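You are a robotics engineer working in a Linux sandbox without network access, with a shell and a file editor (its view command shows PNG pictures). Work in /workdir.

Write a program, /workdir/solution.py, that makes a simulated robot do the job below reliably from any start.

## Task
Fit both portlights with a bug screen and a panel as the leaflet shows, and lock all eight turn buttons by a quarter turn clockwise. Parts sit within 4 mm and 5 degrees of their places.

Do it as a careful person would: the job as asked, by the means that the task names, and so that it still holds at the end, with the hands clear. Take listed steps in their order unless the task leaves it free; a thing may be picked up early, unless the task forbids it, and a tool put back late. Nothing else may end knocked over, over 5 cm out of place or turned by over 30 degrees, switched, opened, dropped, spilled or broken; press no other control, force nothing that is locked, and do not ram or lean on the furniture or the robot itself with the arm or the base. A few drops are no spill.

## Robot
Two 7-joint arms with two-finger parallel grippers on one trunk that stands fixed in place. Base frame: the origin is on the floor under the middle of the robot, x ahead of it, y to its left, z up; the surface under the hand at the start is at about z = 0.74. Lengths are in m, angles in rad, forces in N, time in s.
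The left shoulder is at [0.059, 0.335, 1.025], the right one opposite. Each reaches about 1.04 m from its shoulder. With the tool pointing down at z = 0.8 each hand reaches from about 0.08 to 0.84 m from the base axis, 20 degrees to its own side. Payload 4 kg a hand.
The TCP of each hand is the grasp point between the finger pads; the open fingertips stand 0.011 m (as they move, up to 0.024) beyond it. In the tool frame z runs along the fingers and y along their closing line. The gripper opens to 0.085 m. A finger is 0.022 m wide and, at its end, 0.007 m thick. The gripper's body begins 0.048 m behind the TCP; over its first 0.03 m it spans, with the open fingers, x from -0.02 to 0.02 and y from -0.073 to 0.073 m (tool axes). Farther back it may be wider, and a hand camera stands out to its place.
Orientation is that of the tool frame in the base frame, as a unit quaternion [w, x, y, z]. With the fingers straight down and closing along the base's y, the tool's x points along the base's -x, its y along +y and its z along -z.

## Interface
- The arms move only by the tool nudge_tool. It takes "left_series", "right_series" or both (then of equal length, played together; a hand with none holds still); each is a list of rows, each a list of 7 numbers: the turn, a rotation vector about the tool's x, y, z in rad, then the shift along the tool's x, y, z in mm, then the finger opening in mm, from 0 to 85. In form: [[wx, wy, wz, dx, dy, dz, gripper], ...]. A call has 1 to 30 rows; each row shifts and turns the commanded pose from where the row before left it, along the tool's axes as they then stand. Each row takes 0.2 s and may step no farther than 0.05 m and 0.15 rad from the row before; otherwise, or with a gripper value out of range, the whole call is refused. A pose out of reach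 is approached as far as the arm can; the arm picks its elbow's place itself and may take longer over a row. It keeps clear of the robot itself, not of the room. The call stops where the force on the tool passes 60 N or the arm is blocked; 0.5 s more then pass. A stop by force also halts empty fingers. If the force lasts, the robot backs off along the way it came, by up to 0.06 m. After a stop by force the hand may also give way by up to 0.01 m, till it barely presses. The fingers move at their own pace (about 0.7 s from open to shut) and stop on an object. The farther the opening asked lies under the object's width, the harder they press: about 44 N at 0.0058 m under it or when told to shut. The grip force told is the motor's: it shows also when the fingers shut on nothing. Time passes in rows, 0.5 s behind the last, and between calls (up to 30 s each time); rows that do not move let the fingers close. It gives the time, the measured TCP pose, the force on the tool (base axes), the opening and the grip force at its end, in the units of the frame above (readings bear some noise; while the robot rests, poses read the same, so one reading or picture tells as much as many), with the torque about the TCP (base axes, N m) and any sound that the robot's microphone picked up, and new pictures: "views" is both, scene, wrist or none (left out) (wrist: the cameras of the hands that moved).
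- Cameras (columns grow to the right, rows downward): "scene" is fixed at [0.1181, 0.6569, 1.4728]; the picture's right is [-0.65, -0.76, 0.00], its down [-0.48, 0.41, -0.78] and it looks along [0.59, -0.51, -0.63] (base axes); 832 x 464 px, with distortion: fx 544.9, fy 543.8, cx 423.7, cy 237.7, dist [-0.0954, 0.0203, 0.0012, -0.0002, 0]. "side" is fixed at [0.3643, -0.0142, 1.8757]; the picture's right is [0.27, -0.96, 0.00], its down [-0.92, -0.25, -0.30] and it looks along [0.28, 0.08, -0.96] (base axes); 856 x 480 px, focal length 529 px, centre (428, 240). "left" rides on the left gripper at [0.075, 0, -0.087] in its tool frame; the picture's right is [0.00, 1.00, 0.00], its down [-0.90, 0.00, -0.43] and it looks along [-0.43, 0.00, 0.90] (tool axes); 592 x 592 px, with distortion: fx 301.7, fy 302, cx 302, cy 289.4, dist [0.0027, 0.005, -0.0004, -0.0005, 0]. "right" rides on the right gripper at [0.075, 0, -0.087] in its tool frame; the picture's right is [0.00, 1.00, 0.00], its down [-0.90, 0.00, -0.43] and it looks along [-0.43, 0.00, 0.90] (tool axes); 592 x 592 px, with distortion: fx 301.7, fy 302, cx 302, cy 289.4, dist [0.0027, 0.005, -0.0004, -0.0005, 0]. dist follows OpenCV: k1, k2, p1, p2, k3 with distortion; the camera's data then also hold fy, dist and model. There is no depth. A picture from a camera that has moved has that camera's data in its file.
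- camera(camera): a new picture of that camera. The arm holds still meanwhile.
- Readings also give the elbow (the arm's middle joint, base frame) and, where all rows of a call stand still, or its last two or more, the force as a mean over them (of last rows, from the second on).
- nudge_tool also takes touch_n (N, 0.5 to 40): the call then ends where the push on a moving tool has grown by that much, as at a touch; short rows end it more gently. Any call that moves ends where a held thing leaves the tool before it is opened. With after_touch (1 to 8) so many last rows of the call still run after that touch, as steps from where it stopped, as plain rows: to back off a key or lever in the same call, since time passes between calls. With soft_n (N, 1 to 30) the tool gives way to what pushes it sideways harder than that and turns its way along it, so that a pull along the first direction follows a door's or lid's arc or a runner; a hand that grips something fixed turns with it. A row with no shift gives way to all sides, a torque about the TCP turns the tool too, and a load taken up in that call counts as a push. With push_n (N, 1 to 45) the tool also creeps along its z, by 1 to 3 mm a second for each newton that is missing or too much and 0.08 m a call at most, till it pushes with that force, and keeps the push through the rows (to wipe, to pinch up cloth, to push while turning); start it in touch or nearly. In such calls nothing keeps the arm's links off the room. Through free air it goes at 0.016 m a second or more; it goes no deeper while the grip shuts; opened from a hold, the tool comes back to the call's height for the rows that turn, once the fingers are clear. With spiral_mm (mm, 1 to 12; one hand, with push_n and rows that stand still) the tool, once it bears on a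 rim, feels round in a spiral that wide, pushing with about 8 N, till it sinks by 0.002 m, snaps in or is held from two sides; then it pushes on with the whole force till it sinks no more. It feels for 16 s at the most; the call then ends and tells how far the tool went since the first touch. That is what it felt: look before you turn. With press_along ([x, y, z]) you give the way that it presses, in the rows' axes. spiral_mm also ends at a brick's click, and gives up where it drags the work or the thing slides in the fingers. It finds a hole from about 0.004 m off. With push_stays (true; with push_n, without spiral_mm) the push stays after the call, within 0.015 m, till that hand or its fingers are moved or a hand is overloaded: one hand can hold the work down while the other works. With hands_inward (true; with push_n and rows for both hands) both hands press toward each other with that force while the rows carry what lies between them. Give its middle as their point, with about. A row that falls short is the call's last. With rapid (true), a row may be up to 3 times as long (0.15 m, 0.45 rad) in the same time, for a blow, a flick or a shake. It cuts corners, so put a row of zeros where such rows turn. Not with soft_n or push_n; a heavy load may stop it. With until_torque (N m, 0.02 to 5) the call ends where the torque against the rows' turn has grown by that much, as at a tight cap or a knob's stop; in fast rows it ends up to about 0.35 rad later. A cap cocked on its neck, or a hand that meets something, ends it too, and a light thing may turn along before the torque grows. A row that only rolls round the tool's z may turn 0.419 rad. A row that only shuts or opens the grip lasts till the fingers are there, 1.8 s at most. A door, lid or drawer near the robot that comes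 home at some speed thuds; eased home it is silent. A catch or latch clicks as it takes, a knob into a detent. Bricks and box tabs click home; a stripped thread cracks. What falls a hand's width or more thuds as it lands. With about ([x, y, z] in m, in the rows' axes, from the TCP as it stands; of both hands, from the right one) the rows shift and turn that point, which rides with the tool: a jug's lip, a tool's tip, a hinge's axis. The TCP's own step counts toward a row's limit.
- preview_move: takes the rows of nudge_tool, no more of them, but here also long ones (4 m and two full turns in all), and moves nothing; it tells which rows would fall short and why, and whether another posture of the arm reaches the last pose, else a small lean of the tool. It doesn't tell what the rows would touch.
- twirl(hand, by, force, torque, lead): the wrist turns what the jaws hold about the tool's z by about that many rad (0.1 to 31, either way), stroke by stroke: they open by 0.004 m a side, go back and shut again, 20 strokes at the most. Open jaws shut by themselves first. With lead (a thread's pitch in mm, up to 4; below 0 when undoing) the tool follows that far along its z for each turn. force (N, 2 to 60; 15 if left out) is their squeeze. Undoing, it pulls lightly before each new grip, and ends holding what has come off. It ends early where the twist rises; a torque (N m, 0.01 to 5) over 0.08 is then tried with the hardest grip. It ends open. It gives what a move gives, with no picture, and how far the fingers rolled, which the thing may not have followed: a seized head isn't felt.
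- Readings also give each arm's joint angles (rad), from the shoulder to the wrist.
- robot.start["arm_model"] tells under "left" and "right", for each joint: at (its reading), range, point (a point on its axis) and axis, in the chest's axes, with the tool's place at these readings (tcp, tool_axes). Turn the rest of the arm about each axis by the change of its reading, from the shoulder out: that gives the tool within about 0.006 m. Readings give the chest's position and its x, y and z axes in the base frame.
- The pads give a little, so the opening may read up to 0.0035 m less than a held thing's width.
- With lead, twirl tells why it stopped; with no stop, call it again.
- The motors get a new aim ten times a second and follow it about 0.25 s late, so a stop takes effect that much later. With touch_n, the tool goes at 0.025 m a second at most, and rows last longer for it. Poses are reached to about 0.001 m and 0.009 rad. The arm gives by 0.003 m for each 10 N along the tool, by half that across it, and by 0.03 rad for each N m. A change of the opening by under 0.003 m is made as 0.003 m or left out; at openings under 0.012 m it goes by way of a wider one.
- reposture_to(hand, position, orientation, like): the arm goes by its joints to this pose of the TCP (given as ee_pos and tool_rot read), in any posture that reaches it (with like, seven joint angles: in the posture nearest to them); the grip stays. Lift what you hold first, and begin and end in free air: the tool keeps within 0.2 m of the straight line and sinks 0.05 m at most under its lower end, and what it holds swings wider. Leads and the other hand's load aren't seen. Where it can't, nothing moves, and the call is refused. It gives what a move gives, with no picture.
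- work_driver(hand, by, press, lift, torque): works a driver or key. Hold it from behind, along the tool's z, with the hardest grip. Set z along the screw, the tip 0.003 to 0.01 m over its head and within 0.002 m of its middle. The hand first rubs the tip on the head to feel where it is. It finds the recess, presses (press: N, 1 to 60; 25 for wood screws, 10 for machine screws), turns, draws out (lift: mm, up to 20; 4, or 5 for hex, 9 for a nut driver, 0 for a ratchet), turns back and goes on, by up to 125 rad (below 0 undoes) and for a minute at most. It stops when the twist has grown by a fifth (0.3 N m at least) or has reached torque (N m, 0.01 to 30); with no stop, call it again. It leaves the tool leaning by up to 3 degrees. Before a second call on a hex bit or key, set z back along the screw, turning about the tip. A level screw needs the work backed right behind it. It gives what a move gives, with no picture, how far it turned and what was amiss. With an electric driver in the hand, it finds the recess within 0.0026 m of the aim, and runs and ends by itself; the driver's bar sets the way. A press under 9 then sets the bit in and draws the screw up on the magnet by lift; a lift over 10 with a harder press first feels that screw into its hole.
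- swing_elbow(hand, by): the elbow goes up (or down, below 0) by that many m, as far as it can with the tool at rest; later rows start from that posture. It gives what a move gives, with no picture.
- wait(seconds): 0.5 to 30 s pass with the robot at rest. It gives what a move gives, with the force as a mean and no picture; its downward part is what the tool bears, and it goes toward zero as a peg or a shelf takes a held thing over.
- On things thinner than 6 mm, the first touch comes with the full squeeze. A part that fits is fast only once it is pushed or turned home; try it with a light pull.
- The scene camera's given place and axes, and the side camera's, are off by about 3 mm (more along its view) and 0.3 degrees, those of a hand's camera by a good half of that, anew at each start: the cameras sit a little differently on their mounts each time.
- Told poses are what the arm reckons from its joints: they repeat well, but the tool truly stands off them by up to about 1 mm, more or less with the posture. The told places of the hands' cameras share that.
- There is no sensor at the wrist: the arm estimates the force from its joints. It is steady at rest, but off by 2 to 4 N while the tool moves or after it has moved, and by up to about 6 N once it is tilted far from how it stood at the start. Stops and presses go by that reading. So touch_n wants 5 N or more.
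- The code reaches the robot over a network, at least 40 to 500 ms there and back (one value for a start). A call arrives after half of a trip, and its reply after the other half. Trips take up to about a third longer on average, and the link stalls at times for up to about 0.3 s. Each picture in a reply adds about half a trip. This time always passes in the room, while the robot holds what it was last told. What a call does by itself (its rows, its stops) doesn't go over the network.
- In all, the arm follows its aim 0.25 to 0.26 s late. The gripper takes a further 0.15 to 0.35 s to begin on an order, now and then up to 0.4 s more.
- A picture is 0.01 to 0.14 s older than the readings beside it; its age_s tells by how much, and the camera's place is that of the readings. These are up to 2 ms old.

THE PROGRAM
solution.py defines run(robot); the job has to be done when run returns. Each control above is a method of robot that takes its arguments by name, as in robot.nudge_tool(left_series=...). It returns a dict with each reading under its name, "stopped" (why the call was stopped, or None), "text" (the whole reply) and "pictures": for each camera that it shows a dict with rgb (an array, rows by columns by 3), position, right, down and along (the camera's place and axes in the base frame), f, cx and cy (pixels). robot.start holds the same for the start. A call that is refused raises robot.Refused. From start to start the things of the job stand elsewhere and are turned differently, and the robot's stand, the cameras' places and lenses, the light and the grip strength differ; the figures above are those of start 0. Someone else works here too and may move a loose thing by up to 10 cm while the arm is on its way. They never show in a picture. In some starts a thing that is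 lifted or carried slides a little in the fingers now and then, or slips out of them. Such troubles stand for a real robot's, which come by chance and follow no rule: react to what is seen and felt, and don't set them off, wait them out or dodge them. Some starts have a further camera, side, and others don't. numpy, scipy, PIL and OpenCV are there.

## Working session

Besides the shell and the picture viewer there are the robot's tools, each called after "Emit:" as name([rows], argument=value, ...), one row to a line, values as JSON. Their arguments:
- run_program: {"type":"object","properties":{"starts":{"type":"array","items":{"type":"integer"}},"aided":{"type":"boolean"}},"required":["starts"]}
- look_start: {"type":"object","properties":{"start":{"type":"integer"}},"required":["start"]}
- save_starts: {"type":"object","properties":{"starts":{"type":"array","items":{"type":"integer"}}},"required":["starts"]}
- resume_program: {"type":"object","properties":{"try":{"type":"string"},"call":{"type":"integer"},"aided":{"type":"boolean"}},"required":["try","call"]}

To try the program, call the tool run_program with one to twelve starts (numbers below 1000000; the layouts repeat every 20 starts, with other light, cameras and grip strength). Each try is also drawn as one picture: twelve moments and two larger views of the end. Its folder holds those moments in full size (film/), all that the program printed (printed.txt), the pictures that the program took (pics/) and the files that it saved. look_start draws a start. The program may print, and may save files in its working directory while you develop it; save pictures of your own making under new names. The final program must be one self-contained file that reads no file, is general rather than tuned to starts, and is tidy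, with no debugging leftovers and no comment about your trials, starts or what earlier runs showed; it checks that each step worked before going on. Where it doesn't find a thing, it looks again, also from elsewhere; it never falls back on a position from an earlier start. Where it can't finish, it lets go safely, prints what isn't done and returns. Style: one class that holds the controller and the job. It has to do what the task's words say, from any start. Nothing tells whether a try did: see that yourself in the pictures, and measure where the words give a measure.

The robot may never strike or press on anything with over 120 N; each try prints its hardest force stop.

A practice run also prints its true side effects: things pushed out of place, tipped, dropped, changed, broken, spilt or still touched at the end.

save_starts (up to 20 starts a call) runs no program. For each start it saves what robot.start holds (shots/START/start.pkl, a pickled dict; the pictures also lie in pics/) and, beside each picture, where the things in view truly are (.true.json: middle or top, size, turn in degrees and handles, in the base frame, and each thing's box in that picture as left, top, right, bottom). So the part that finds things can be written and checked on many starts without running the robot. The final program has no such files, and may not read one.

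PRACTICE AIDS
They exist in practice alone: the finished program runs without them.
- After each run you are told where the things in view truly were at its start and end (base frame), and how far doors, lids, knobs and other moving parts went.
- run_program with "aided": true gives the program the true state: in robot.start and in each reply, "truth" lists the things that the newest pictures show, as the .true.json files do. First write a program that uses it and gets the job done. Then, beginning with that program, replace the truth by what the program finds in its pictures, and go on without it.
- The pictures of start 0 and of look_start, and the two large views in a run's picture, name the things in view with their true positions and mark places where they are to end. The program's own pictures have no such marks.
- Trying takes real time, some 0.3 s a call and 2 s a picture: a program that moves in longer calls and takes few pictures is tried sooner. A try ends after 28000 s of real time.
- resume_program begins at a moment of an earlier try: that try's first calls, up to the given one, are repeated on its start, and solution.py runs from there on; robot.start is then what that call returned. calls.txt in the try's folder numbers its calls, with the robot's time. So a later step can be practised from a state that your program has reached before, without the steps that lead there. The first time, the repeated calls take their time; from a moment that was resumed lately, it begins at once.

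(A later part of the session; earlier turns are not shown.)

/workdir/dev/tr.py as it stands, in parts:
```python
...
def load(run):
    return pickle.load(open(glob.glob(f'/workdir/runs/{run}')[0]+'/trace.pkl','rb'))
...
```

Emit:
run_program(starts=[1000,2021,3042,4063,5085,6108,7129,8152,9173,10196])

```text
start 1000: the program ran to its end; ended at 388 s after 164 calls; force stops 0; side effects: none; picture: runs/016_start1000/film.png
truly, at the start (base frame, m): bug screen middle [0.872, 0.474, 0.75], turned 102.0 degrees; blue window panel middle [0.664, -0.331, 0.753], turned 45.0 degrees; bug screen middle [0.966, -0.262, 0.75], turned -133.0 degrees; beige shade panel middle [0.636, 0.433, 0.753], turned -91.0 degrees; sixth portlight turn button middle [0.599, -0.13, 0.782], turned to 0.0 degrees (shut 0.0, open 90.0); fifth portlight turn button middle [0.599, -0.03, 0.782], turned to 0.0 degrees (shut 0.0, open 90.0); second portlight turn button middle [0.599, 0.17, 0.782], turned to 0.0 degrees (shut 0.0, open 90.0); eighth portlight turn button middle [0.721, -0.13, 0.782], turned to 0.0 degrees (shut 0.0, open 90.0); first portlight turn button middle [0.599, 0.27, 0.782], turned to 0.0 degrees (shut 0.0, open 90.0); seventh portlight turn button middle [0.721, -0.03, 0.782], turned to 0.0 degrees (shut 0.0, open 90.0); fourth portlight turn button middle [0.721, 0.17, 0.782], turned to 0.0 degrees (shut 0.0, open 90.0); third portlight turn button middle [0.721, 0.27, 0.782], turned to 0.0 degrees (shut 0.0, open 90.0)
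truly, at the end (base frame, m): bug screen middle [0.659, 0.219, 0.757], turned 90.0 degrees; blue window panel middle [0.661, 0.22, 0.783], turned 90.0 degrees; bug screen middle [0.66, -0.08, 0.757], turned -90.0 degrees; beige shade panel middle [0.66, -0.081, 0.783], turned -90.0 degrees; white kit box left lid wing middle [0.607, -0.678, 0.741], turned to 0.0 degrees (shut 90.0, open 0.0); first portlight turn button middle [0.599, 0.27, 0.782], turned to 90.0 degrees (shut 0.0, open 90.0); white kit box lid flap middle [0.71, -0.596, 0.741], turned to 0.0 degrees (shut 90.0, open 0.0); white kit box left back ear middle [0.596, -0.771, 0.741], turned to 0.0 degrees (shut 90.0, open 0.0)
truly, parts that move: sixth portlight turn button turns from 0 (shut) to 90 (open) degrees: 0 at the start, 0 to 90 on the way, 90 at the end; fifth portlight turn button turns from 0 (shut) to 90 (open) degrees: 0 at the start, 0 to 90 on the way, 90 at the end; second portlight turn button turns from 0 (shut) to 90 (open) degrees: 0 at the start, 0 to 90 on the way, 90 at the end; eighth portlight turn button turns from 0 (shut) to 90 (open) degrees: 0 at the start, 0 to 90 on the way, 90 at the end; first portlight turn button turns from 0 (shut) to 90 (open) degrees: 0 at the start, 0 to 90 on the way, 90 at the end; seventh portlight turn button turns from 0 (shut) to 90 (open) degrees: 0 at the start, 0 to 90 on the way, 90 at the end; fourth portlight turn button turns from 0 (shut) to 90 (open) degrees: 0 at the start, 0 to 90 on the way, 90 at the end; third portlight turn button turns from 0 (shut) to 90 (open) degrees: 0 at the start, 0 to 90 on the way, 90 at the end
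All done.

start 2021: the program ran to its end; ended at 408 s after 174 calls; force stops 0; side effects: none; picture: runs/016_start2021/film.png
truly, at the start (base frame, m): bug screen middle [0.825, 0.335, 0.75], turned -137.0 degrees; blue window panel middle [0.639, -0.423, 0.753], turned -97.0 degrees; bug screen middle [0.866, -0.327, 0.75], turned -134.0 degrees; beige shade panel middle [0.617, 0.334, 0.753], turned -83.0 degrees; first portlight turn button middle [0.599, 0.17, 0.782], turned to 0.0 degrees (shut 0.0, open 90.0); second portlight turn button middle [0.599, 0.07, 0.782], turned to 0.0 degrees (shut 0.0, open 90.0); sixth portlight turn button middle [0.599, -0.23, 0.782], turned to 0.0 degrees (shut 0.0, open 90.0); fifth portlight turn button middle [0.599, -0.13, 0.782], turned to 0.0 degrees (shut 0.0, open 90.0); third portlight turn button middle [0.721, 0.17, 0.782], turned to 0.0 degrees (shut 0.0, open 90.0); fourth portlight turn button middle [0.721, 0.07, 0.782], turned to 0.0 degrees (shut 0.0, open 90.0); eighth portlight turn button middle [0.721, -0.23, 0.782], turned to 0.0 degrees (shut 0.0, open 90.0); seventh portlight turn button middle [0.721, -0.13, 0.782], turned to 0.0 degrees (shut 0.0, open 90.0)
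truly, at the end (base frame, m): bug screen middle [0.659, 0.12, 0.757], turned 90.0 degrees; blue window panel middle [0.661, 0.121, 0.783], turned -90.0 degrees; bug screen middle [0.66, -0.18, 0.757], turned -90.0 degrees; beige shade panel middle [0.66, -0.181, 0.783], turned -90.0 degrees; white kit box left lid wing middle [0.607, -0.778, 0.741], turned to 0.0 degrees (shut 90.0, open 0.0); sixth portlight turn button middle [0.599, -0.23, 0.782], turned to 90.0 degrees (shut 0.0, open 90.0)
truly, parts that move: first portlight turn button turns from 0 (shut) to 90 (open) degrees: 0 at the start, 0 to 90 on the way, 90 at the end; second portlight turn button turns from 0 (shut) to 90 (open) degrees: 0 at the start, 0 to 90 on the way, 90 at the end; sixth portlight turn button turns from 0 (shut) to 90 (open) degrees: 0 at the start, 0 to 90 on the way, 90 at the end; fifth portlight turn button turns from 0 (shut) to 90 (open) degrees: 0 at the start, 0 to 90 on the way, 90 at the end; third portlight turn button turns from 0 (shut) to 90 (open) degrees: 0 at the start, 0 to 90 on the way, 90 at the end; fourth portlight turn button turns from 0 (shut) to 90 (open) degrees: 0 at the start, 0 to 90 on the way, 90 at the end; eighth portlight turn button turns from 0 (shut) to 90 (open) degrees: 0 at the start, 0 to 90 on the way, 90 at the end; seventh portlight turn button turns from 0 (shut) to 90 (open) degrees: 0 at the start, 0 to 90 on the way, 90 at the end
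All done.

start 3042: the program ran to its end; ended at 430 s after 178 calls; force stops 0; side effects: none; picture: runs/016_start3042/film.png
truly, at the start (base frame, m): bug screen middle [0.852, 0.325, 0.75], turned 6.0 degrees; blue window panel middle [0.641, -0.423, 0.753], turned -162.0 degrees; bug screen middle [0.839, -0.418, 0.75], turned -106.0 degrees; beige shade panel middle [0.68, 0.312, 0.753], turned -76.0 degrees; sixth portlight turn button middle [0.599, -0.23, 0.782], turned to 0.0 degrees (shut 0.0, open 90.0); fifth portlight turn button middle [0.599, -0.13, 0.782], turned to 0.0 degrees (shut 0.0, open 90.0); first portlight turn button middle [0.599, 0.17, 0.782], turned to 0.0 degrees (shut 0.0, open 90.0); second portlight turn button middle [0.599, 0.07, 0.782], turned to 0.0 degrees (shut 0.0, open 90.0); eighth portlight turn button middle [0.721, -0.23, 0.782], turned to 0.0 degrees (shut 0.0, open 90.0); seventh portlight turn button middle [0.721, -0.13, 0.782], turned to 0.0 degrees (shut 0.0, open 90.0); third portlight turn button middle [0.721, 0.17, 0.782], turned to 0.0 degrees (shut 0.0, open 90.0); fourth portlight turn button middle [0.721, 0.07, 0.782], turned to 0.0 degrees (shut 0.0, open 90.0)
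truly, at the end (base frame, m): bug screen middle [0.661, 0.12, 0.757], turned -90.0 degrees; blue window panel middle [0.659, 0.118, 0.783], turned -90.0 degrees; bug screen middle [0.66, -0.181, 0.757], turned -90.0 degrees; beige shade panel middle [0.661, -0.181, 0.783], turned -90.0 degrees; white kit box left lid wing middle [0.607, -0.778, 0.741], turned to 0.0 degrees (shut 90.0, open 0.0); sixth portlight turn button middle [0.599, -0.23, 0.782], turned to 90.0 degrees (shut 0.0, open 90.0)
truly, parts that move: sixth portlight turn button turns from 0 (shut) to 90 (open) degrees: 0 at the start, 0 to 90 on the way, 90 at the end; fifth portlight turn button turns from 0 (shut) to 90 (open) degrees: 0 at the start, 0 to 90 on the way, 90 at the end; first portlight turn button turns from 0 (shut) to 90 (open) degrees: 0 at the start, 0 to 90 on the way, 90 at the end; second portlight turn button turns from 0 (shut) to 90 (open) degrees: 0 at the start, 0 to 90 on the way, 90 at the end; eighth portlight turn button turns from 0 (shut) to 90 (open) degrees: 0 at the start, 0 to 90 on the way, 90 at the end; seventh portlight turn button turns from 0 (shut) to 90 (open) degrees: 0 at the start, 0 to 90 on the way, 90 at the end; third portlight turn button turns from 0 (shut) to 90 (open) degrees: 0 at the start, 0 to 90 on the way, 90 at the end; fourth portlight turn button turns from 0 (shut) to 90 (open) degrees: 0 at the start, 0 to 90 on the way, 90 at the end
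All done.

start 4063: the program ran to its end; ended at 445 s after 169 calls; force stops 0; side effects: none; picture: runs/016_start4063/film.png
truly, at the start (base frame, m): bug screen middle [0.896, 0.434, 0.75], turned 37.0 degrees; blue window panel middle [0.621, -0.373, 0.753], turned -94.0 degrees; bug screen middle [0.896, -0.267, 0.75], turned 172.0 degrees; beige shade panel middle [0.647, 0.398, 0.753], turned -91.0 degrees; second portlight turn button middle [0.599, 0.17, 0.782], turned to 0.0 degrees (shut 0.0, open 90.0); first portlight turn button middle [0.599, 0.27, 0.782], turned to 0.0 degrees (shut 0.0, open 90.0); fourth portlight turn button middle [0.721, 0.17, 0.782], turned to 0.0 degrees (shut 0.0, open 90.0); third portlight turn button middle [0.721, 0.27, 0.782], turned to 0.0 degrees (shut 0.0, open 90.0); fifth portlight turn button middle [0.599, -0.03, 0.782], turned to 0.0 degrees (shut 0.0, open 90.0); sixth portlight turn button middle [0.599, -0.13, 0.782], turned to 0.0 degrees (shut 0.0, open 90.0); seventh portlight turn button middle [0.721, -0.03, 0.782], turned to 0.0 degrees (shut 0.0, open 90.0); eighth portlight turn button middle [0.721, -0.13, 0.782], turned to 0.0 degrees (shut 0.0, open 90.0)
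truly, at the end (base frame, m): bug screen middle [0.66, 0.22, 0.757], turned 90.0 degrees; blue window panel middle [0.659, 0.22, 0.783], turned -89.0 degrees; bug screen middle [0.66, -0.08, 0.757], turned -90.0 degrees; beige shade panel middle [0.661, -0.081, 0.783], turned -90.0 degrees; white kit box left lid wing middle [0.608, -0.677, 0.741], turned to 0.0 degrees (shut 90.0, open 0.0); first portlight turn button middle [0.599, 0.27, 0.782], turned to 90.0 degrees (shut 0.0, open 90.0); white kit box lid flap middle [0.71, -0.596, 0.741], turned to 0.0 degrees (shut 90.0, open 0.0); white kit box left back ear middle [0.596, -0.771, 0.741], turned to 0.0 degrees (shut 90.0, open 0.0)
truly, parts that move: second portlight turn button turns from 0 (shut) to 90 (open) degrees: 0 at the start, 0 to 90 on the way, 90 at the end; first portlight turn button turns from 0 (shut) to 90 (open) degrees: 0 at the start, 0 to 90 on the way, 90 at the end; fourth portlight turn button turns from 0 (shut) to 90 (open) degrees: 0 at the start, 0 to 90 on the way, 90 at the end; third portlight turn button turns from 0 (shut) to 90 (open) degrees: 0 at the start, 0 to 90 on the way, 90 at the end; fifth portlight turn button turns from 0 (shut) to 90 (open) degrees: 0 at the start, 0 to 90 on the way, 90 at the end; sixth portlight turn button turns from 0 (shut) to 90 (open) degrees: 0 at the start, 0 to 90 on the way, 90 at the end; seventh portlight turn button turns from 0 (shut) to 90 (open) degrees: 0 at the start, 0 to 90 on the way, 90 at the end; eighth portlight turn button turns from 0 (shut) to 90 (open) degrees: 0 at the start, 0 to 90 on the way, 90 at the end
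All done.

start 5085: the program ran to its end; ended at 402 s after 170 calls; force stops 0; side effects: none; picture: runs/016_start5085/film.png
truly, at the start (base frame, m): bug screen middle [0.889, 0.387, 0.75], turned 177.0 degrees; blue window panel middle [0.654, -0.386, 0.753], turned 161.0 degrees; bug screen middle [0.854, -0.339, 0.75], turned 20.0 degrees; beige shade panel middle [0.679, 0.427, 0.753], turned -143.0 degrees; first portlight turn button middle [0.599, 0.27, 0.782], turned to 0.0 degrees (shut 0.0, open 90.0); second portlight turn button middle [0.599, 0.17, 0.782], turned to 0.0 degrees (shut 0.0, open 90.0); sixth portlight turn button middle [0.599, -0.13, 0.782], turned to 0.0 degrees (shut 0.0, open 90.0); fifth portlight turn button middle [0.599, -0.03, 0.782], turned to 0.0 degrees (shut 0.0, open 90.0); third portlight turn button middle [0.721, 0.27, 0.782], turned to 0.0 degrees (shut 0.0, open 90.0); fourth portlight turn button middle [0.721, 0.17, 0.782], turned to 0.0 degrees (shut 0.0, open 90.0); eighth portlight turn button middle [0.721, -0.13, 0.782], turned to 0.0 degrees (shut 0.0, open 90.0); seventh portlight turn button middle [0.721, -0.03, 0.782], turned to 0.0 degrees (shut 0.0, open 90.0)
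truly, at the end (base frame, m): bug screen middle [0.66, 0.22, 0.757], turned 90.0 degrees; blue window panel middle [0.661, 0.22, 0.783], turned -90.0 degrees; bug screen middle [0.66, -0.08, 0.757], turned 90.0 degrees; beige shade panel middle [0.661, -0.08, 0.783], turned -90.0 degrees; white kit box left lid wing middle [0.607, -0.678, 0.741], turned to 0.0 degrees (shut 90.0, open 0.0); first portlight turn button middle [0.599, 0.27, 0.782], turned to 90.0 degrees (shut 0.0, open 90.0); white kit box lid flap middle [0.71, -0.596, 0.741], turned to 0.0 degrees (shut 90.0, open 0.0); white kit box left back ear middle [0.596, -0.771, 0.741], turned to 0.0 degrees (shut 90.0, open 0.0)
truly, parts that move: first portlight turn button turns from 0 (shut) to 90 (open) degrees: 0 at the start, 0 to 90 on the way, 90 at the end; second portlight turn button turns from 0 (shut) to 90 (open) degrees: 0 at the start, 0 to 90 on the way, 90 at the end; sixth portlight turn button turns from 0 (shut) to 90 (open) degrees: 0 at the start, 0 to 90 on the way, 90 at the end; fifth portlight turn button turns from 0 (shut) to 90 (open) degrees: 0 at the start, 0 to 90 on the way, 90 at the end; third portlight turn button turns from 0 (shut) to 90 (open) degrees: 0 at the start, 0 to 90 on the way, 90 at the end; fourth portlight turn button turns from 0 (shut) to 90 (open) degrees: 0 at the start, 0 to 90 on the way, 90 at the end; eighth portlight turn button turns from 0 (shut) to 90 (open) degrees: 0 at the start, 0 to 90 on the way, 90 at the end; seventh portlight turn button turns from 0 (shut) to 90 (open) degrees: 0 at the start, 0 to 90 on the way, 90 at the end
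All done.

start 6108: the program ran to its end; ended at 451 s after 186 calls; force stops 0; side effects: none; picture: runs/016_start6108/film.png
truly, at the start (base frame, m): bug screen middle [0.953, 0.326, 0.75], turned -79.0 degrees; blue window panel middle [0.618, -0.291, 0.753], turned -85.0 degrees; bug screen middle [0.799, -0.328, 0.75], turned 78.0 degrees; beige shade panel middle [0.657, 0.436, 0.753], turned -83.0 degrees; sixth portlight turn button middle [0.599, -0.13, 0.782], turned to 0.0 degrees (shut 0.0, open 90.0); fifth portlight turn button middle [0.599, -0.03, 0.782], turned to 0.0 degrees (shut 0.0, open 90.0); eighth portlight turn button middle [0.721, -0.13, 0.782], turned to 0.0 degrees (shut 0.0, open 90.0); first portlight turn button middle [0.599, 0.27, 0.782], turned to 0.0 degrees (shut 0.0, open 90.0); second portlight turn button middle [0.599, 0.17, 0.782], turned to 0.0 degrees (shut 0.0, open 90.0); seventh portlight turn button middle [0.721, -0.03, 0.782], turned to 0.0 degrees (shut 0.0, open 90.0); third portlight turn button middle [0.721, 0.27, 0.782], turned to 0.0 degrees (shut 0.0, open 90.0); fourth portlight turn button middle [0.721, 0.17, 0.782], turned to 0.0 degrees (shut 0.0, open 90.0)
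truly, at the end (base frame, m): bug screen middle [0.66, 0.22, 0.757], turned -90.0 degrees; blue window panel middle [0.66, 0.219, 0.783], turned -90.0 degrees; bug screen middle [0.661, -0.08, 0.757], turned 90.0 degrees; beige shade panel middle [0.661, -0.081, 0.783], turned -90.0 degrees; white kit box left lid wing middle [0.608, -0.677, 0.741], turned to 0.0 degrees (shut 90.0, open 0.0); first portlight turn button middle [0.599, 0.27, 0.782], turned to 90.0 degrees (shut 0.0, open 90.0); white kit box lid flap middle [0.71, -0.596, 0.741], turned to 0.0 degrees (shut 90.0, open 0.0); white kit box left back ear middle [0.596, -0.771, 0.741], turned to 0.0 degrees (shut 90.0, open 0.0)
truly, parts that move: sixth portlight turn button turns from 0 (shut) to 90 (open) degrees: 0 at the start, 0 to 90 on the way, 90 at the end; fifth portlight turn button turns from 0 (shut) to 90 (open) degrees: 0 at the start, 0 to 90 on the way, 90 at the end; eighth portlight turn button turns from 0 (shut) to 90 (open) degrees: 0 at the start, 0 to 90 on the way, 90 at the end; first portlight turn button turns from 0 (shut) to 90 (open) degrees: 0 at the start, 0 to 90 on the way, 90 at the end; second portlight turn button turns from 0 (shut) to 90 (open) degrees: 0 at the start, 0 to 90 on the way, 90 at the end; seventh portlight turn button turns from 0 (shut) to 90 (open) degrees: 0 at the start, 0 to 90 on the way, 90 at the end; third portlight turn button turns from 0 (shut) to 90 (open) degrees: 0 at the start, 0 to 90 on the way, 90 at the end; fourth portlight turn button turns from 0 (shut) to 90 (open) degrees: 0 at the start, 0 to 90 on the way, 90 at the end
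All done.

start 7129: the program ran to its end; ended at 456 s after 185 calls; force stops 0; side effects: none; picture: runs/016_start7129/film.png
truly, at the start (base frame, m): bug screen middle [0.915, 0.126, 0.75], turned 46.0 degrees; blue window panel middle [0.638, -0.51, 0.753], turned -97.0 degrees; bug screen middle [0.805, -0.508, 0.75], turned 179.0 degrees; beige shade panel middle [0.629, 0.201, 0.753], turned -83.0 degrees; first portlight turn button middle [0.599, 0.07, 0.782], turned to 0.0 degrees (shut 0.0, open 90.0); sixth portlight turn button middle [0.599, -0.33, 0.782], turned to 0.0 degrees (shut 0.0, open 90.0); fifth portlight turn button middle [0.599, -0.23, 0.782], turned to 0.0 degrees (shut 0.0, open 90.0); second portlight turn button middle [0.599, -0.03, 0.782], turned to 0.0 degrees (shut 0.0, open 90.0); third portlight turn button middle [0.721, 0.07, 0.782], turned to 0.0 degrees (shut 0.0, open 90.0); eighth portlight turn button middle [0.721, -0.33, 0.782], turned to 0.0 degrees (shut 0.0, open 90.0); seventh portlight turn button middle [0.721, -0.23, 0.782], turned to 0.0 degrees (shut 0.0, open 90.0); fourth portlight turn button middle [0.721, -0.03, 0.782], turned to 0.0 degrees (shut 0.0, open 90.0)
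truly, at the end (base frame, m): bug screen middle [0.661, 0.02, 0.757], turned 90.0 degrees; blue window panel middle [0.66, 0.02, 0.783], turned -90.0 degrees; bug screen middle [0.661, -0.28, 0.757], turned -90.0 degrees; beige shade panel middle [0.659, -0.28, 0.783], turned -90.0 degrees; sixth portlight turn button middle [0.599, -0.33, 0.782], turned to 90.0 degrees (shut 0.0, open 90.0); fifth portlight turn button middle [0.599, -0.23, 0.782], turned to 90.0 degrees (shut 0.0, open 90.0); eighth portlight turn button middle [0.721, -0.33, 0.782], turned to 90.0 degrees (shut 0.0, open 90.0)
truly, parts that move: first portlight turn button turns from 0 (shut) to 90 (open) degrees: 0 at the start, 0 to 90 on the way, 90 at the end; sixth portlight turn button turns from 0 (shut) to 90 (open) degrees: 0 at the start, 0 to 90 on the way, 90 at the end; fifth portlight turn button turns from 0 (shut) to 90 (open) degrees: 0 at the start, 0 to 90 on the way, 90 at the end; second portlight turn button turns from 0 (shut) to 90 (open) degrees: 0 at the start, 0 to 90 on the way, 90 at the end; third portlight turn button turns from 0 (shut) to 90 (open) degrees: 0 at the start, 0 to 90 on the way, 90 at the end; eighth portlight turn button turns from 0 (shut) to 90 (open) degrees: 0 at the start, 0 to 90 on the way, 90 at the end; seventh portlight turn button turns from 0 (shut) to 90 (open) degrees: 0 at the start, 0 to 90 on the way, 90 at the end; fourth portlight turn button turns from 0 (shut) to 90 (open) degrees: 0 at the start, 0 to 90 on the way, 90 at the end
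Could not fit the blue window panel this time: the blue window panel is no longer where it was.
All done.

start 8152: the program ran to its end; ended at 378 s after 165 calls; force stops 0; side effects: none; picture: runs/016_start8152/film.png
truly, at the start (base frame, m): bug screen middle [0.93, 0.451, 0.75], turned 150.0 degrees; blue window panel middle [0.61, -0.384, 0.753], turned 11.0 degrees; bug screen middle [0.819, -0.203, 0.75], turned -19.0 degrees; beige shade panel middle [0.66, 0.408, 0.753], turned -95.0 degrees; first portlight turn button middle [0.599, 0.27, 0.782], turned to 0.0 degrees (shut 0.0, open 90.0); sixth portlight turn button middle [0.599, -0.13, 0.782], turned to 0.0 degrees (shut 0.0, open 90.0); second portlight turn button middle [0.599, 0.17, 0.782], turned to 0.0 degrees (shut 0.0, open 90.0); fifth portlight turn button middle [0.599, -0.03, 0.782], turned to 0.0 degrees (shut 0.0, open 90.0); third portlight turn button middle [0.721, 0.27, 0.782], turned to 0.0 degrees (shut 0.0, open 90.0); eighth portlight turn button middle [0.721, -0.13, 0.782], turned to 0.0 degrees (shut 0.0, open 90.0); fourth portlight turn button middle [0.721, 0.17, 0.782], turned to 0.0 degrees (shut 0.0, open 90.0); seventh portlight turn button middle [0.721, -0.03, 0.782], turned to 0.0 degrees (shut 0.0, open 90.0); portlight leaflet middle [0.876, 0.16, 0.873], turned -92.0 degrees
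truly, at the end (base frame, m): bug screen middle [0.66, 0.219, 0.757], turned 90.0 degrees; blue window panel middle [0.661, 0.22, 0.783], turned 90.0 degrees; bug screen middle [0.66, -0.081, 0.757], turned 90.0 degrees; beige shade panel middle [0.66, -0.08, 0.783], turned -90.0 degrees; white kit box left lid wing middle [0.607, -0.678, 0.741], turned to 0.0 degrees (shut 90.0, open 0.0); first portlight turn button middle [0.599, 0.27, 0.782], turned to 90.0 degrees (shut 0.0, open 90.0); white kit box lid flap middle [0.71, -0.596, 0.741], turned to 0.0 degrees (shut 90.0, open 0.0); white kit box left back ear middle [0.596, -0.771, 0.741], turned to 0.0 degrees (shut 90.0, open 0.0)
truly, parts that move: first portlight turn button turns from 0 (shut) to 90 (open) degrees: 0 at the start, 0 to 90 on the way, 90 at the end; sixth portlight turn button turns from 0 (shut) to 90 (open) degrees: 0 at the start, 0 to 90 on the way, 90 at the end; second portlight turn button turns from 0 (shut) to 90 (open) degrees: 0 at the start, 0 to 90 on the way, 90 at the end; fifth portlight turn button turns from 0 (shut) to 90 (open) degrees: 0 at the start, 0 to 90 on the way, 90 at the end; third portlight turn button turns from 0 (shut) to 90 (open) degrees: 0 at the start, 0 to 90 on the way, 90 at the end; eighth portlight turn button turns from 0 (shut) to 90 (open) degrees: 0 at the start, 0 to 90 on the way, 90 at the end; fourth portlight turn button turns from 0 (shut) to 90 (open) degrees: 0 at the start, 0 to 90 on the way, 90 at the end; seventh portlight turn button turns from 0 (shut) to 90 (open) degrees: 0 at the start, 0 to 90 on the way, 90 at the end
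All done.

start 9173: the program ran to its end; ended at 402 s after 172 calls; force stops 0; side effects: none; picture: runs/016_start9173/film.png
truly, at the start (base frame, m): bug screen middle [0.846, 0.198, 0.75], turned 89.0 degrees; blue window panel middle [0.658, -0.442, 0.753], turned -101.0 degrees; bug screen middle [0.839, -0.493, 0.75], turned -1.0 degrees; beige shade panel middle [0.605, 0.27, 0.753], turned -89.0 degrees; first portlight turn button middle [0.599, 0.12, 0.782], turned to 0.0 degrees (shut 0.0, open 90.0); second portlight turn button middle [0.599, 0.02, 0.782], turned to 0.0 degrees (shut 0.0, open 90.0); third portlight turn button middle [0.721, 0.12, 0.782], turned to 0.0 degrees (shut 0.0, open 90.0); fourth portlight turn button middle [0.721, 0.02, 0.782], turned to 0.0 degrees (shut 0.0, open 90.0); sixth portlight turn button middle [0.599, -0.28, 0.782], turned to 0.0 degrees (shut 0.0, open 90.0); fifth portlight turn button middle [0.599, -0.18, 0.782], turned to 0.0 degrees (shut 0.0, open 90.0); eighth portlight turn button middle [0.721, -0.28, 0.782], turned to 0.0 degrees (shut 0.0, open 90.0); seventh portlight turn button middle [0.721, -0.18, 0.782], turned to 0.0 degrees (shut 0.0, open 90.0); portlight leaflet middle [0.88, -0.1, 0.873], turned -96.0 degrees
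truly, at the end (base frame, m): bug screen middle [0.661, 0.069, 0.757], turned 90.0 degrees; blue window panel middle [0.661, 0.07, 0.783], turned -90.0 degrees; bug screen middle [0.661, -0.231, 0.757], turned 90.0 degrees; beige shade panel middle [0.66, -0.231, 0.783], turned -90.0 degrees; sixth portlight turn button middle [0.599, -0.28, 0.782], turned to 90.0 degrees (shut 0.0, open 90.0)
truly, parts that move: first portlight turn button turns from 0 (shut) to 90 (open) degrees: 0 at the start, 0 to 90 on the way, 90 at the end; second portlight turn button turns from 0 (shut) to 90 (open) degrees: 0 at the start, 0 to 90 on the way, 90 at the end; third portlight turn button turns from 0 (shut) to 90 (open) degrees: 0 at the start, 0 to 90 on the way, 90 at the end; fourth portlight turn button turns from 0 (shut) to 90 (open) degrees: 0 at the start, 0 to 90 on the way, 90 at the end; sixth portlight turn button turns from 0 (shut) to 90 (open) degrees: 0 at the start, 0 to 90 on the way, 90 at the end; fifth portlight turn button turns from 0 (shut) to 90 (open) degrees: 0 at the start, 0 to 90 on the way, 90 at the end; eighth portlight turn button turns from 0 (shut) to 90 (open) degrees: 0 at the start, 0 to 90 on the way, 90 at the end; seventh portlight turn button turns from 0 (shut) to 90 (open) degrees: 0 at the start, 0 to 90 on the way, 90 at the end
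All done.

start 10196: the program ran to its end; ended at 500 s after 193 calls; force stops 0; side effects: none; picture: runs/016_start10196/film.png
truly, at the start (base frame, m): bug screen middle [0.92, 0.366, 0.75], turned -113.0 degrees; blue window panel middle [0.648, -0.357, 0.753], turned -117.0 degrees; bug screen middle [0.932, -0.3, 0.75], turned 172.0 degrees; beige shade panel middle [0.634, 0.41, 0.753], turned 14.0 degrees; second portlight turn button middle [0.599, 0.17, 0.782], turned to 0.0 degrees (shut 0.0, open 90.0); first portlight turn button middle [0.599, 0.27, 0.782], turned to 0.0 degrees (shut 0.0, open 90.0); sixth portlight turn button middle [0.599, -0.13, 0.782], turned to 0.0 degrees (shut 0.0, open 90.0); fourth portlight turn button middle [0.721, 0.17, 0.782], turned to 0.0 degrees (shut 0.0, open 90.0); third portlight turn button middle [0.721, 0.27, 0.782], turned to 0.0 degrees (shut 0.0, open 90.0); fifth portlight turn button middle [0.599, -0.03, 0.782], turned to 0.0 degrees (shut 0.0, open 90.0); eighth portlight turn button middle [0.721, -0.13, 0.782], turned to 0.0 degrees (shut 0.0, open 90.0); seventh portlight turn button middle [0.721, -0.03, 0.782], turned to 0.0 degrees (shut 0.0, open 90.0)
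truly, at the end (base frame, m): bug screen middle [0.66, 0.22, 0.757], turned -90.0 degrees; blue window panel middle [0.661, 0.22, 0.783], turned -90.0 degrees; bug screen middle [0.66, -0.079, 0.757], turned -90.0 degrees; beige shade panel middle [0.66, -0.08, 0.783], turned -90.0 degrees; white kit box left lid wing middle [0.608, -0.677, 0.741], turned to 0.0 degrees (shut 90.0, open 0.0); first portlight turn button middle [0.599, 0.27, 0.782], turned to 90.0 degrees (shut 0.0, open 90.0); white kit box lid flap middle [0.71, -0.596, 0.741], turned to 0.0 degrees (shut 90.0, open 0.0); white kit box left back ear middle [0.596, -0.771, 0.741], turned to 0.0 degrees (shut 90.0, open 0.0)
truly, parts that move: second portlight turn button turns from 0 (shut) to 90 (open) degrees: 0 at the start, 0 to 90 on the way, 90 at the end; first portlight turn button turns from 0 (shut) to 90 (open) degrees: 0 at the start, 0 to 90 on the way, 90 at the end; sixth portlight turn button turns from 0 (shut) to 90 (open) degrees: 0 at the start, 0 to 90 on the way, 90 at the end; fourth portlight turn button turns from 0 (shut) to 90 (open) degrees: 0 at the start, 0 to 90 on the way, 90 at the end; third portlight turn button turns from 0 (shut) to 90 (open) degrees: 0 at the start, 0 to 90 on the way, 90 at the end; fifth portlight turn button turns from 0 (shut) to 90 (open) degrees: 0 at the start, 0 to 90 on the way, 90 at the end; eighth portlight turn button turns from 0 (shut) to 90 (open) degrees: 0 at the start, 0 to 90 on the way, 90 at the end; seventh portlight turn button turns from 0 (shut) to 90 (open) degrees: 0 at the start, 0 to 90 on the way, 90 at the end
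Could not fit the right bug screen this time: the bug screen is no longer where it was.
All done.
```

```bash
cd /workdir; md5sum solution.py dev/main.py dev/main_v4.py; ls runs | tail -12; ls runs/016_start7129 runs/016_start7129/pics | head -70; cat runs/016_start7129/printed.txt runs/016_start10196/printed.txt; grep -l -i -E "left the tool|thud" runs/016_*/calls.txt; head -5 runs/016_start7129/calls.txt | cut -c1-300
```

```text
0915a89bdb1aa4b3ce66ef2697d4356d  solution.py
0915a89bdb1aa4b3ce66ef2697d4356d  dev/main.py
0915a89bdb1aa4b3ce66ef2697d4356d  dev/main_v4.py
015_start41
015_start44
016_start1000
016_start10196
016_start2021
016_start3042
016_start4063
016_start5085
016_start6108
016_start7129
016_start8152
016_start9173
runs/016_start7129:
calls.txt
film
film.png
pics
printed.txt
solution.py

runs/016_start7129/pics:
000_left.json
000_left.png
000_right.json
000_right.png
000_scene.json
000_scene.png
000_side.json
000_side.png
005_left.json
005_left.png
005_right.json
005_right.png
009_left.json
009_left.png
012_left.json
012_left.png
015_left.json
015_left.png
019_right.json
019_right.png
022_right.json
022_right.png
024_right.json
024_right.png
029_left.json
029_left.png
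029_right.json
029_right.png
034_left.json
034_left.png
037_left.json
037_left.png
042_left.json
042_left.png
045_left.json
045_left.png
047_left.json
047_left.png
053_left.json
053_left.png
057_left.json
057_left.png
057_right.json
057_right.png
062_right.json
062_right.png
065_right.json
065_right.png
069_right.json
069_right.png
072_right.json
072_right.png
075_right.json
075_right.png
081_right.json
081_right.png
085_left.json
085_left.png
085_right.json
085_right.png
090_right.json
Could not fit the blue window panel this time: the blue window panel is no longer where it was.
All done.
Could not fit the right bug screen this time: the bug screen is no longer where it was.
All done.
1 7.9 s reposture_to
2 15.9 s reposture_to
3 16.9 s nudge_tool
4 31.5 s nudge_tool
5 36.0 s nudge_tool
```

View /workdir/runs/016_start7129/film.png

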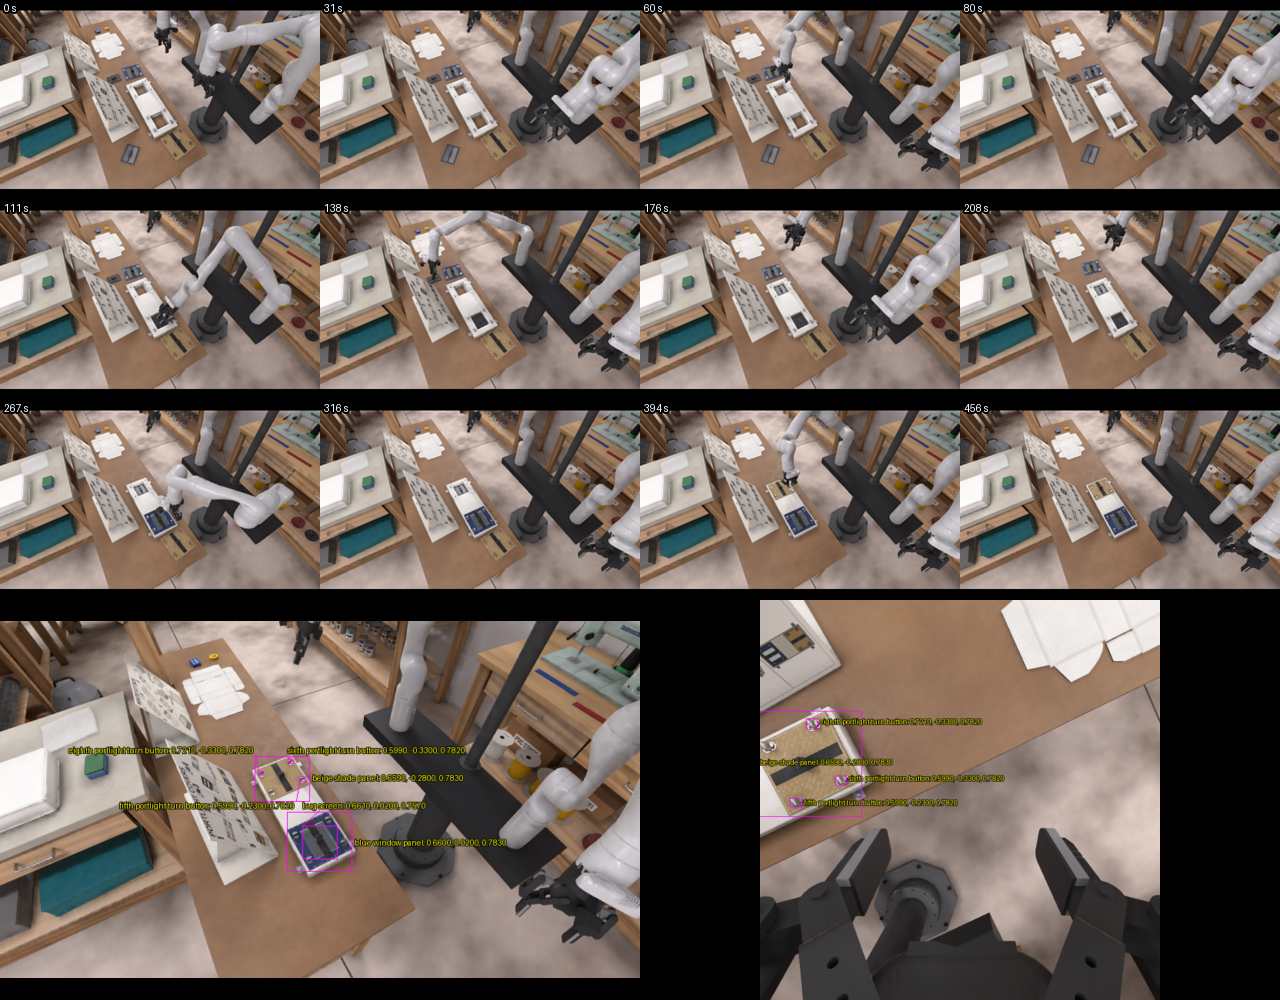

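View /workdir/runs/016_start10196/film.png

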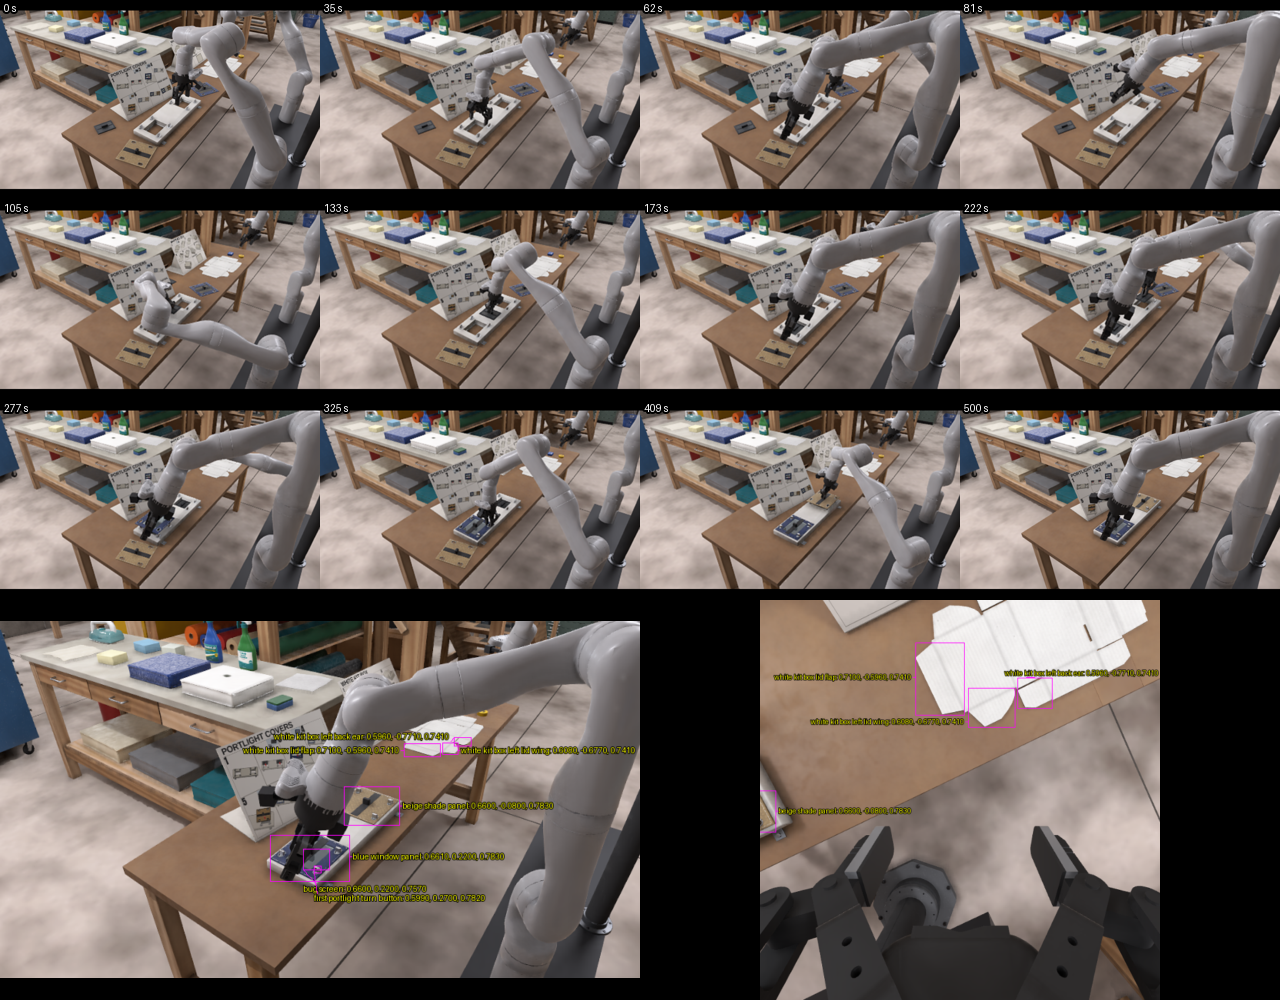

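```bash
cd /workdir/dev; cat > t39.py <<'E'
import cv2,glob,json,numpy as np,os
rows=[]
for run,lo,hi in (('016_start7129',176,215),('016_start10196',160,215)):
    t={int(l.split()[0]):float(l.split()[1]) for l in open(f'../runs/{run}/calls.txt') if l.strip() and l.split()[0].isdigit()}
    ims=[]
    for f in sorted(glob.glob(f'../runs/{run}/pics/*_right.png')):
        n=int(os.path.basename(f)[:3]);s=t.get(n,0)
        if lo<=s<=hi:
            im=cv2.resize(cv2.imread(f),(240,240),interpolation=cv2.INTER_AREA)
            z=json.load(open(f[:-3]+'json')).get('position',[0,0,0])[2]
            cv2.putText(im,'%d %.0fs z%.2f'%(n,s,z),(4,16),0,0.5,(0,255,255),1);ims.append(im)
    ims=(ims+[np.zeros((240,240,3),np.uint8)]*6)[:6];rows.append(np.hstack(ims))
cv2.imwrite('m39.png',np.vstack(rows))
E
python t39.py
```

```text
(no output)
```

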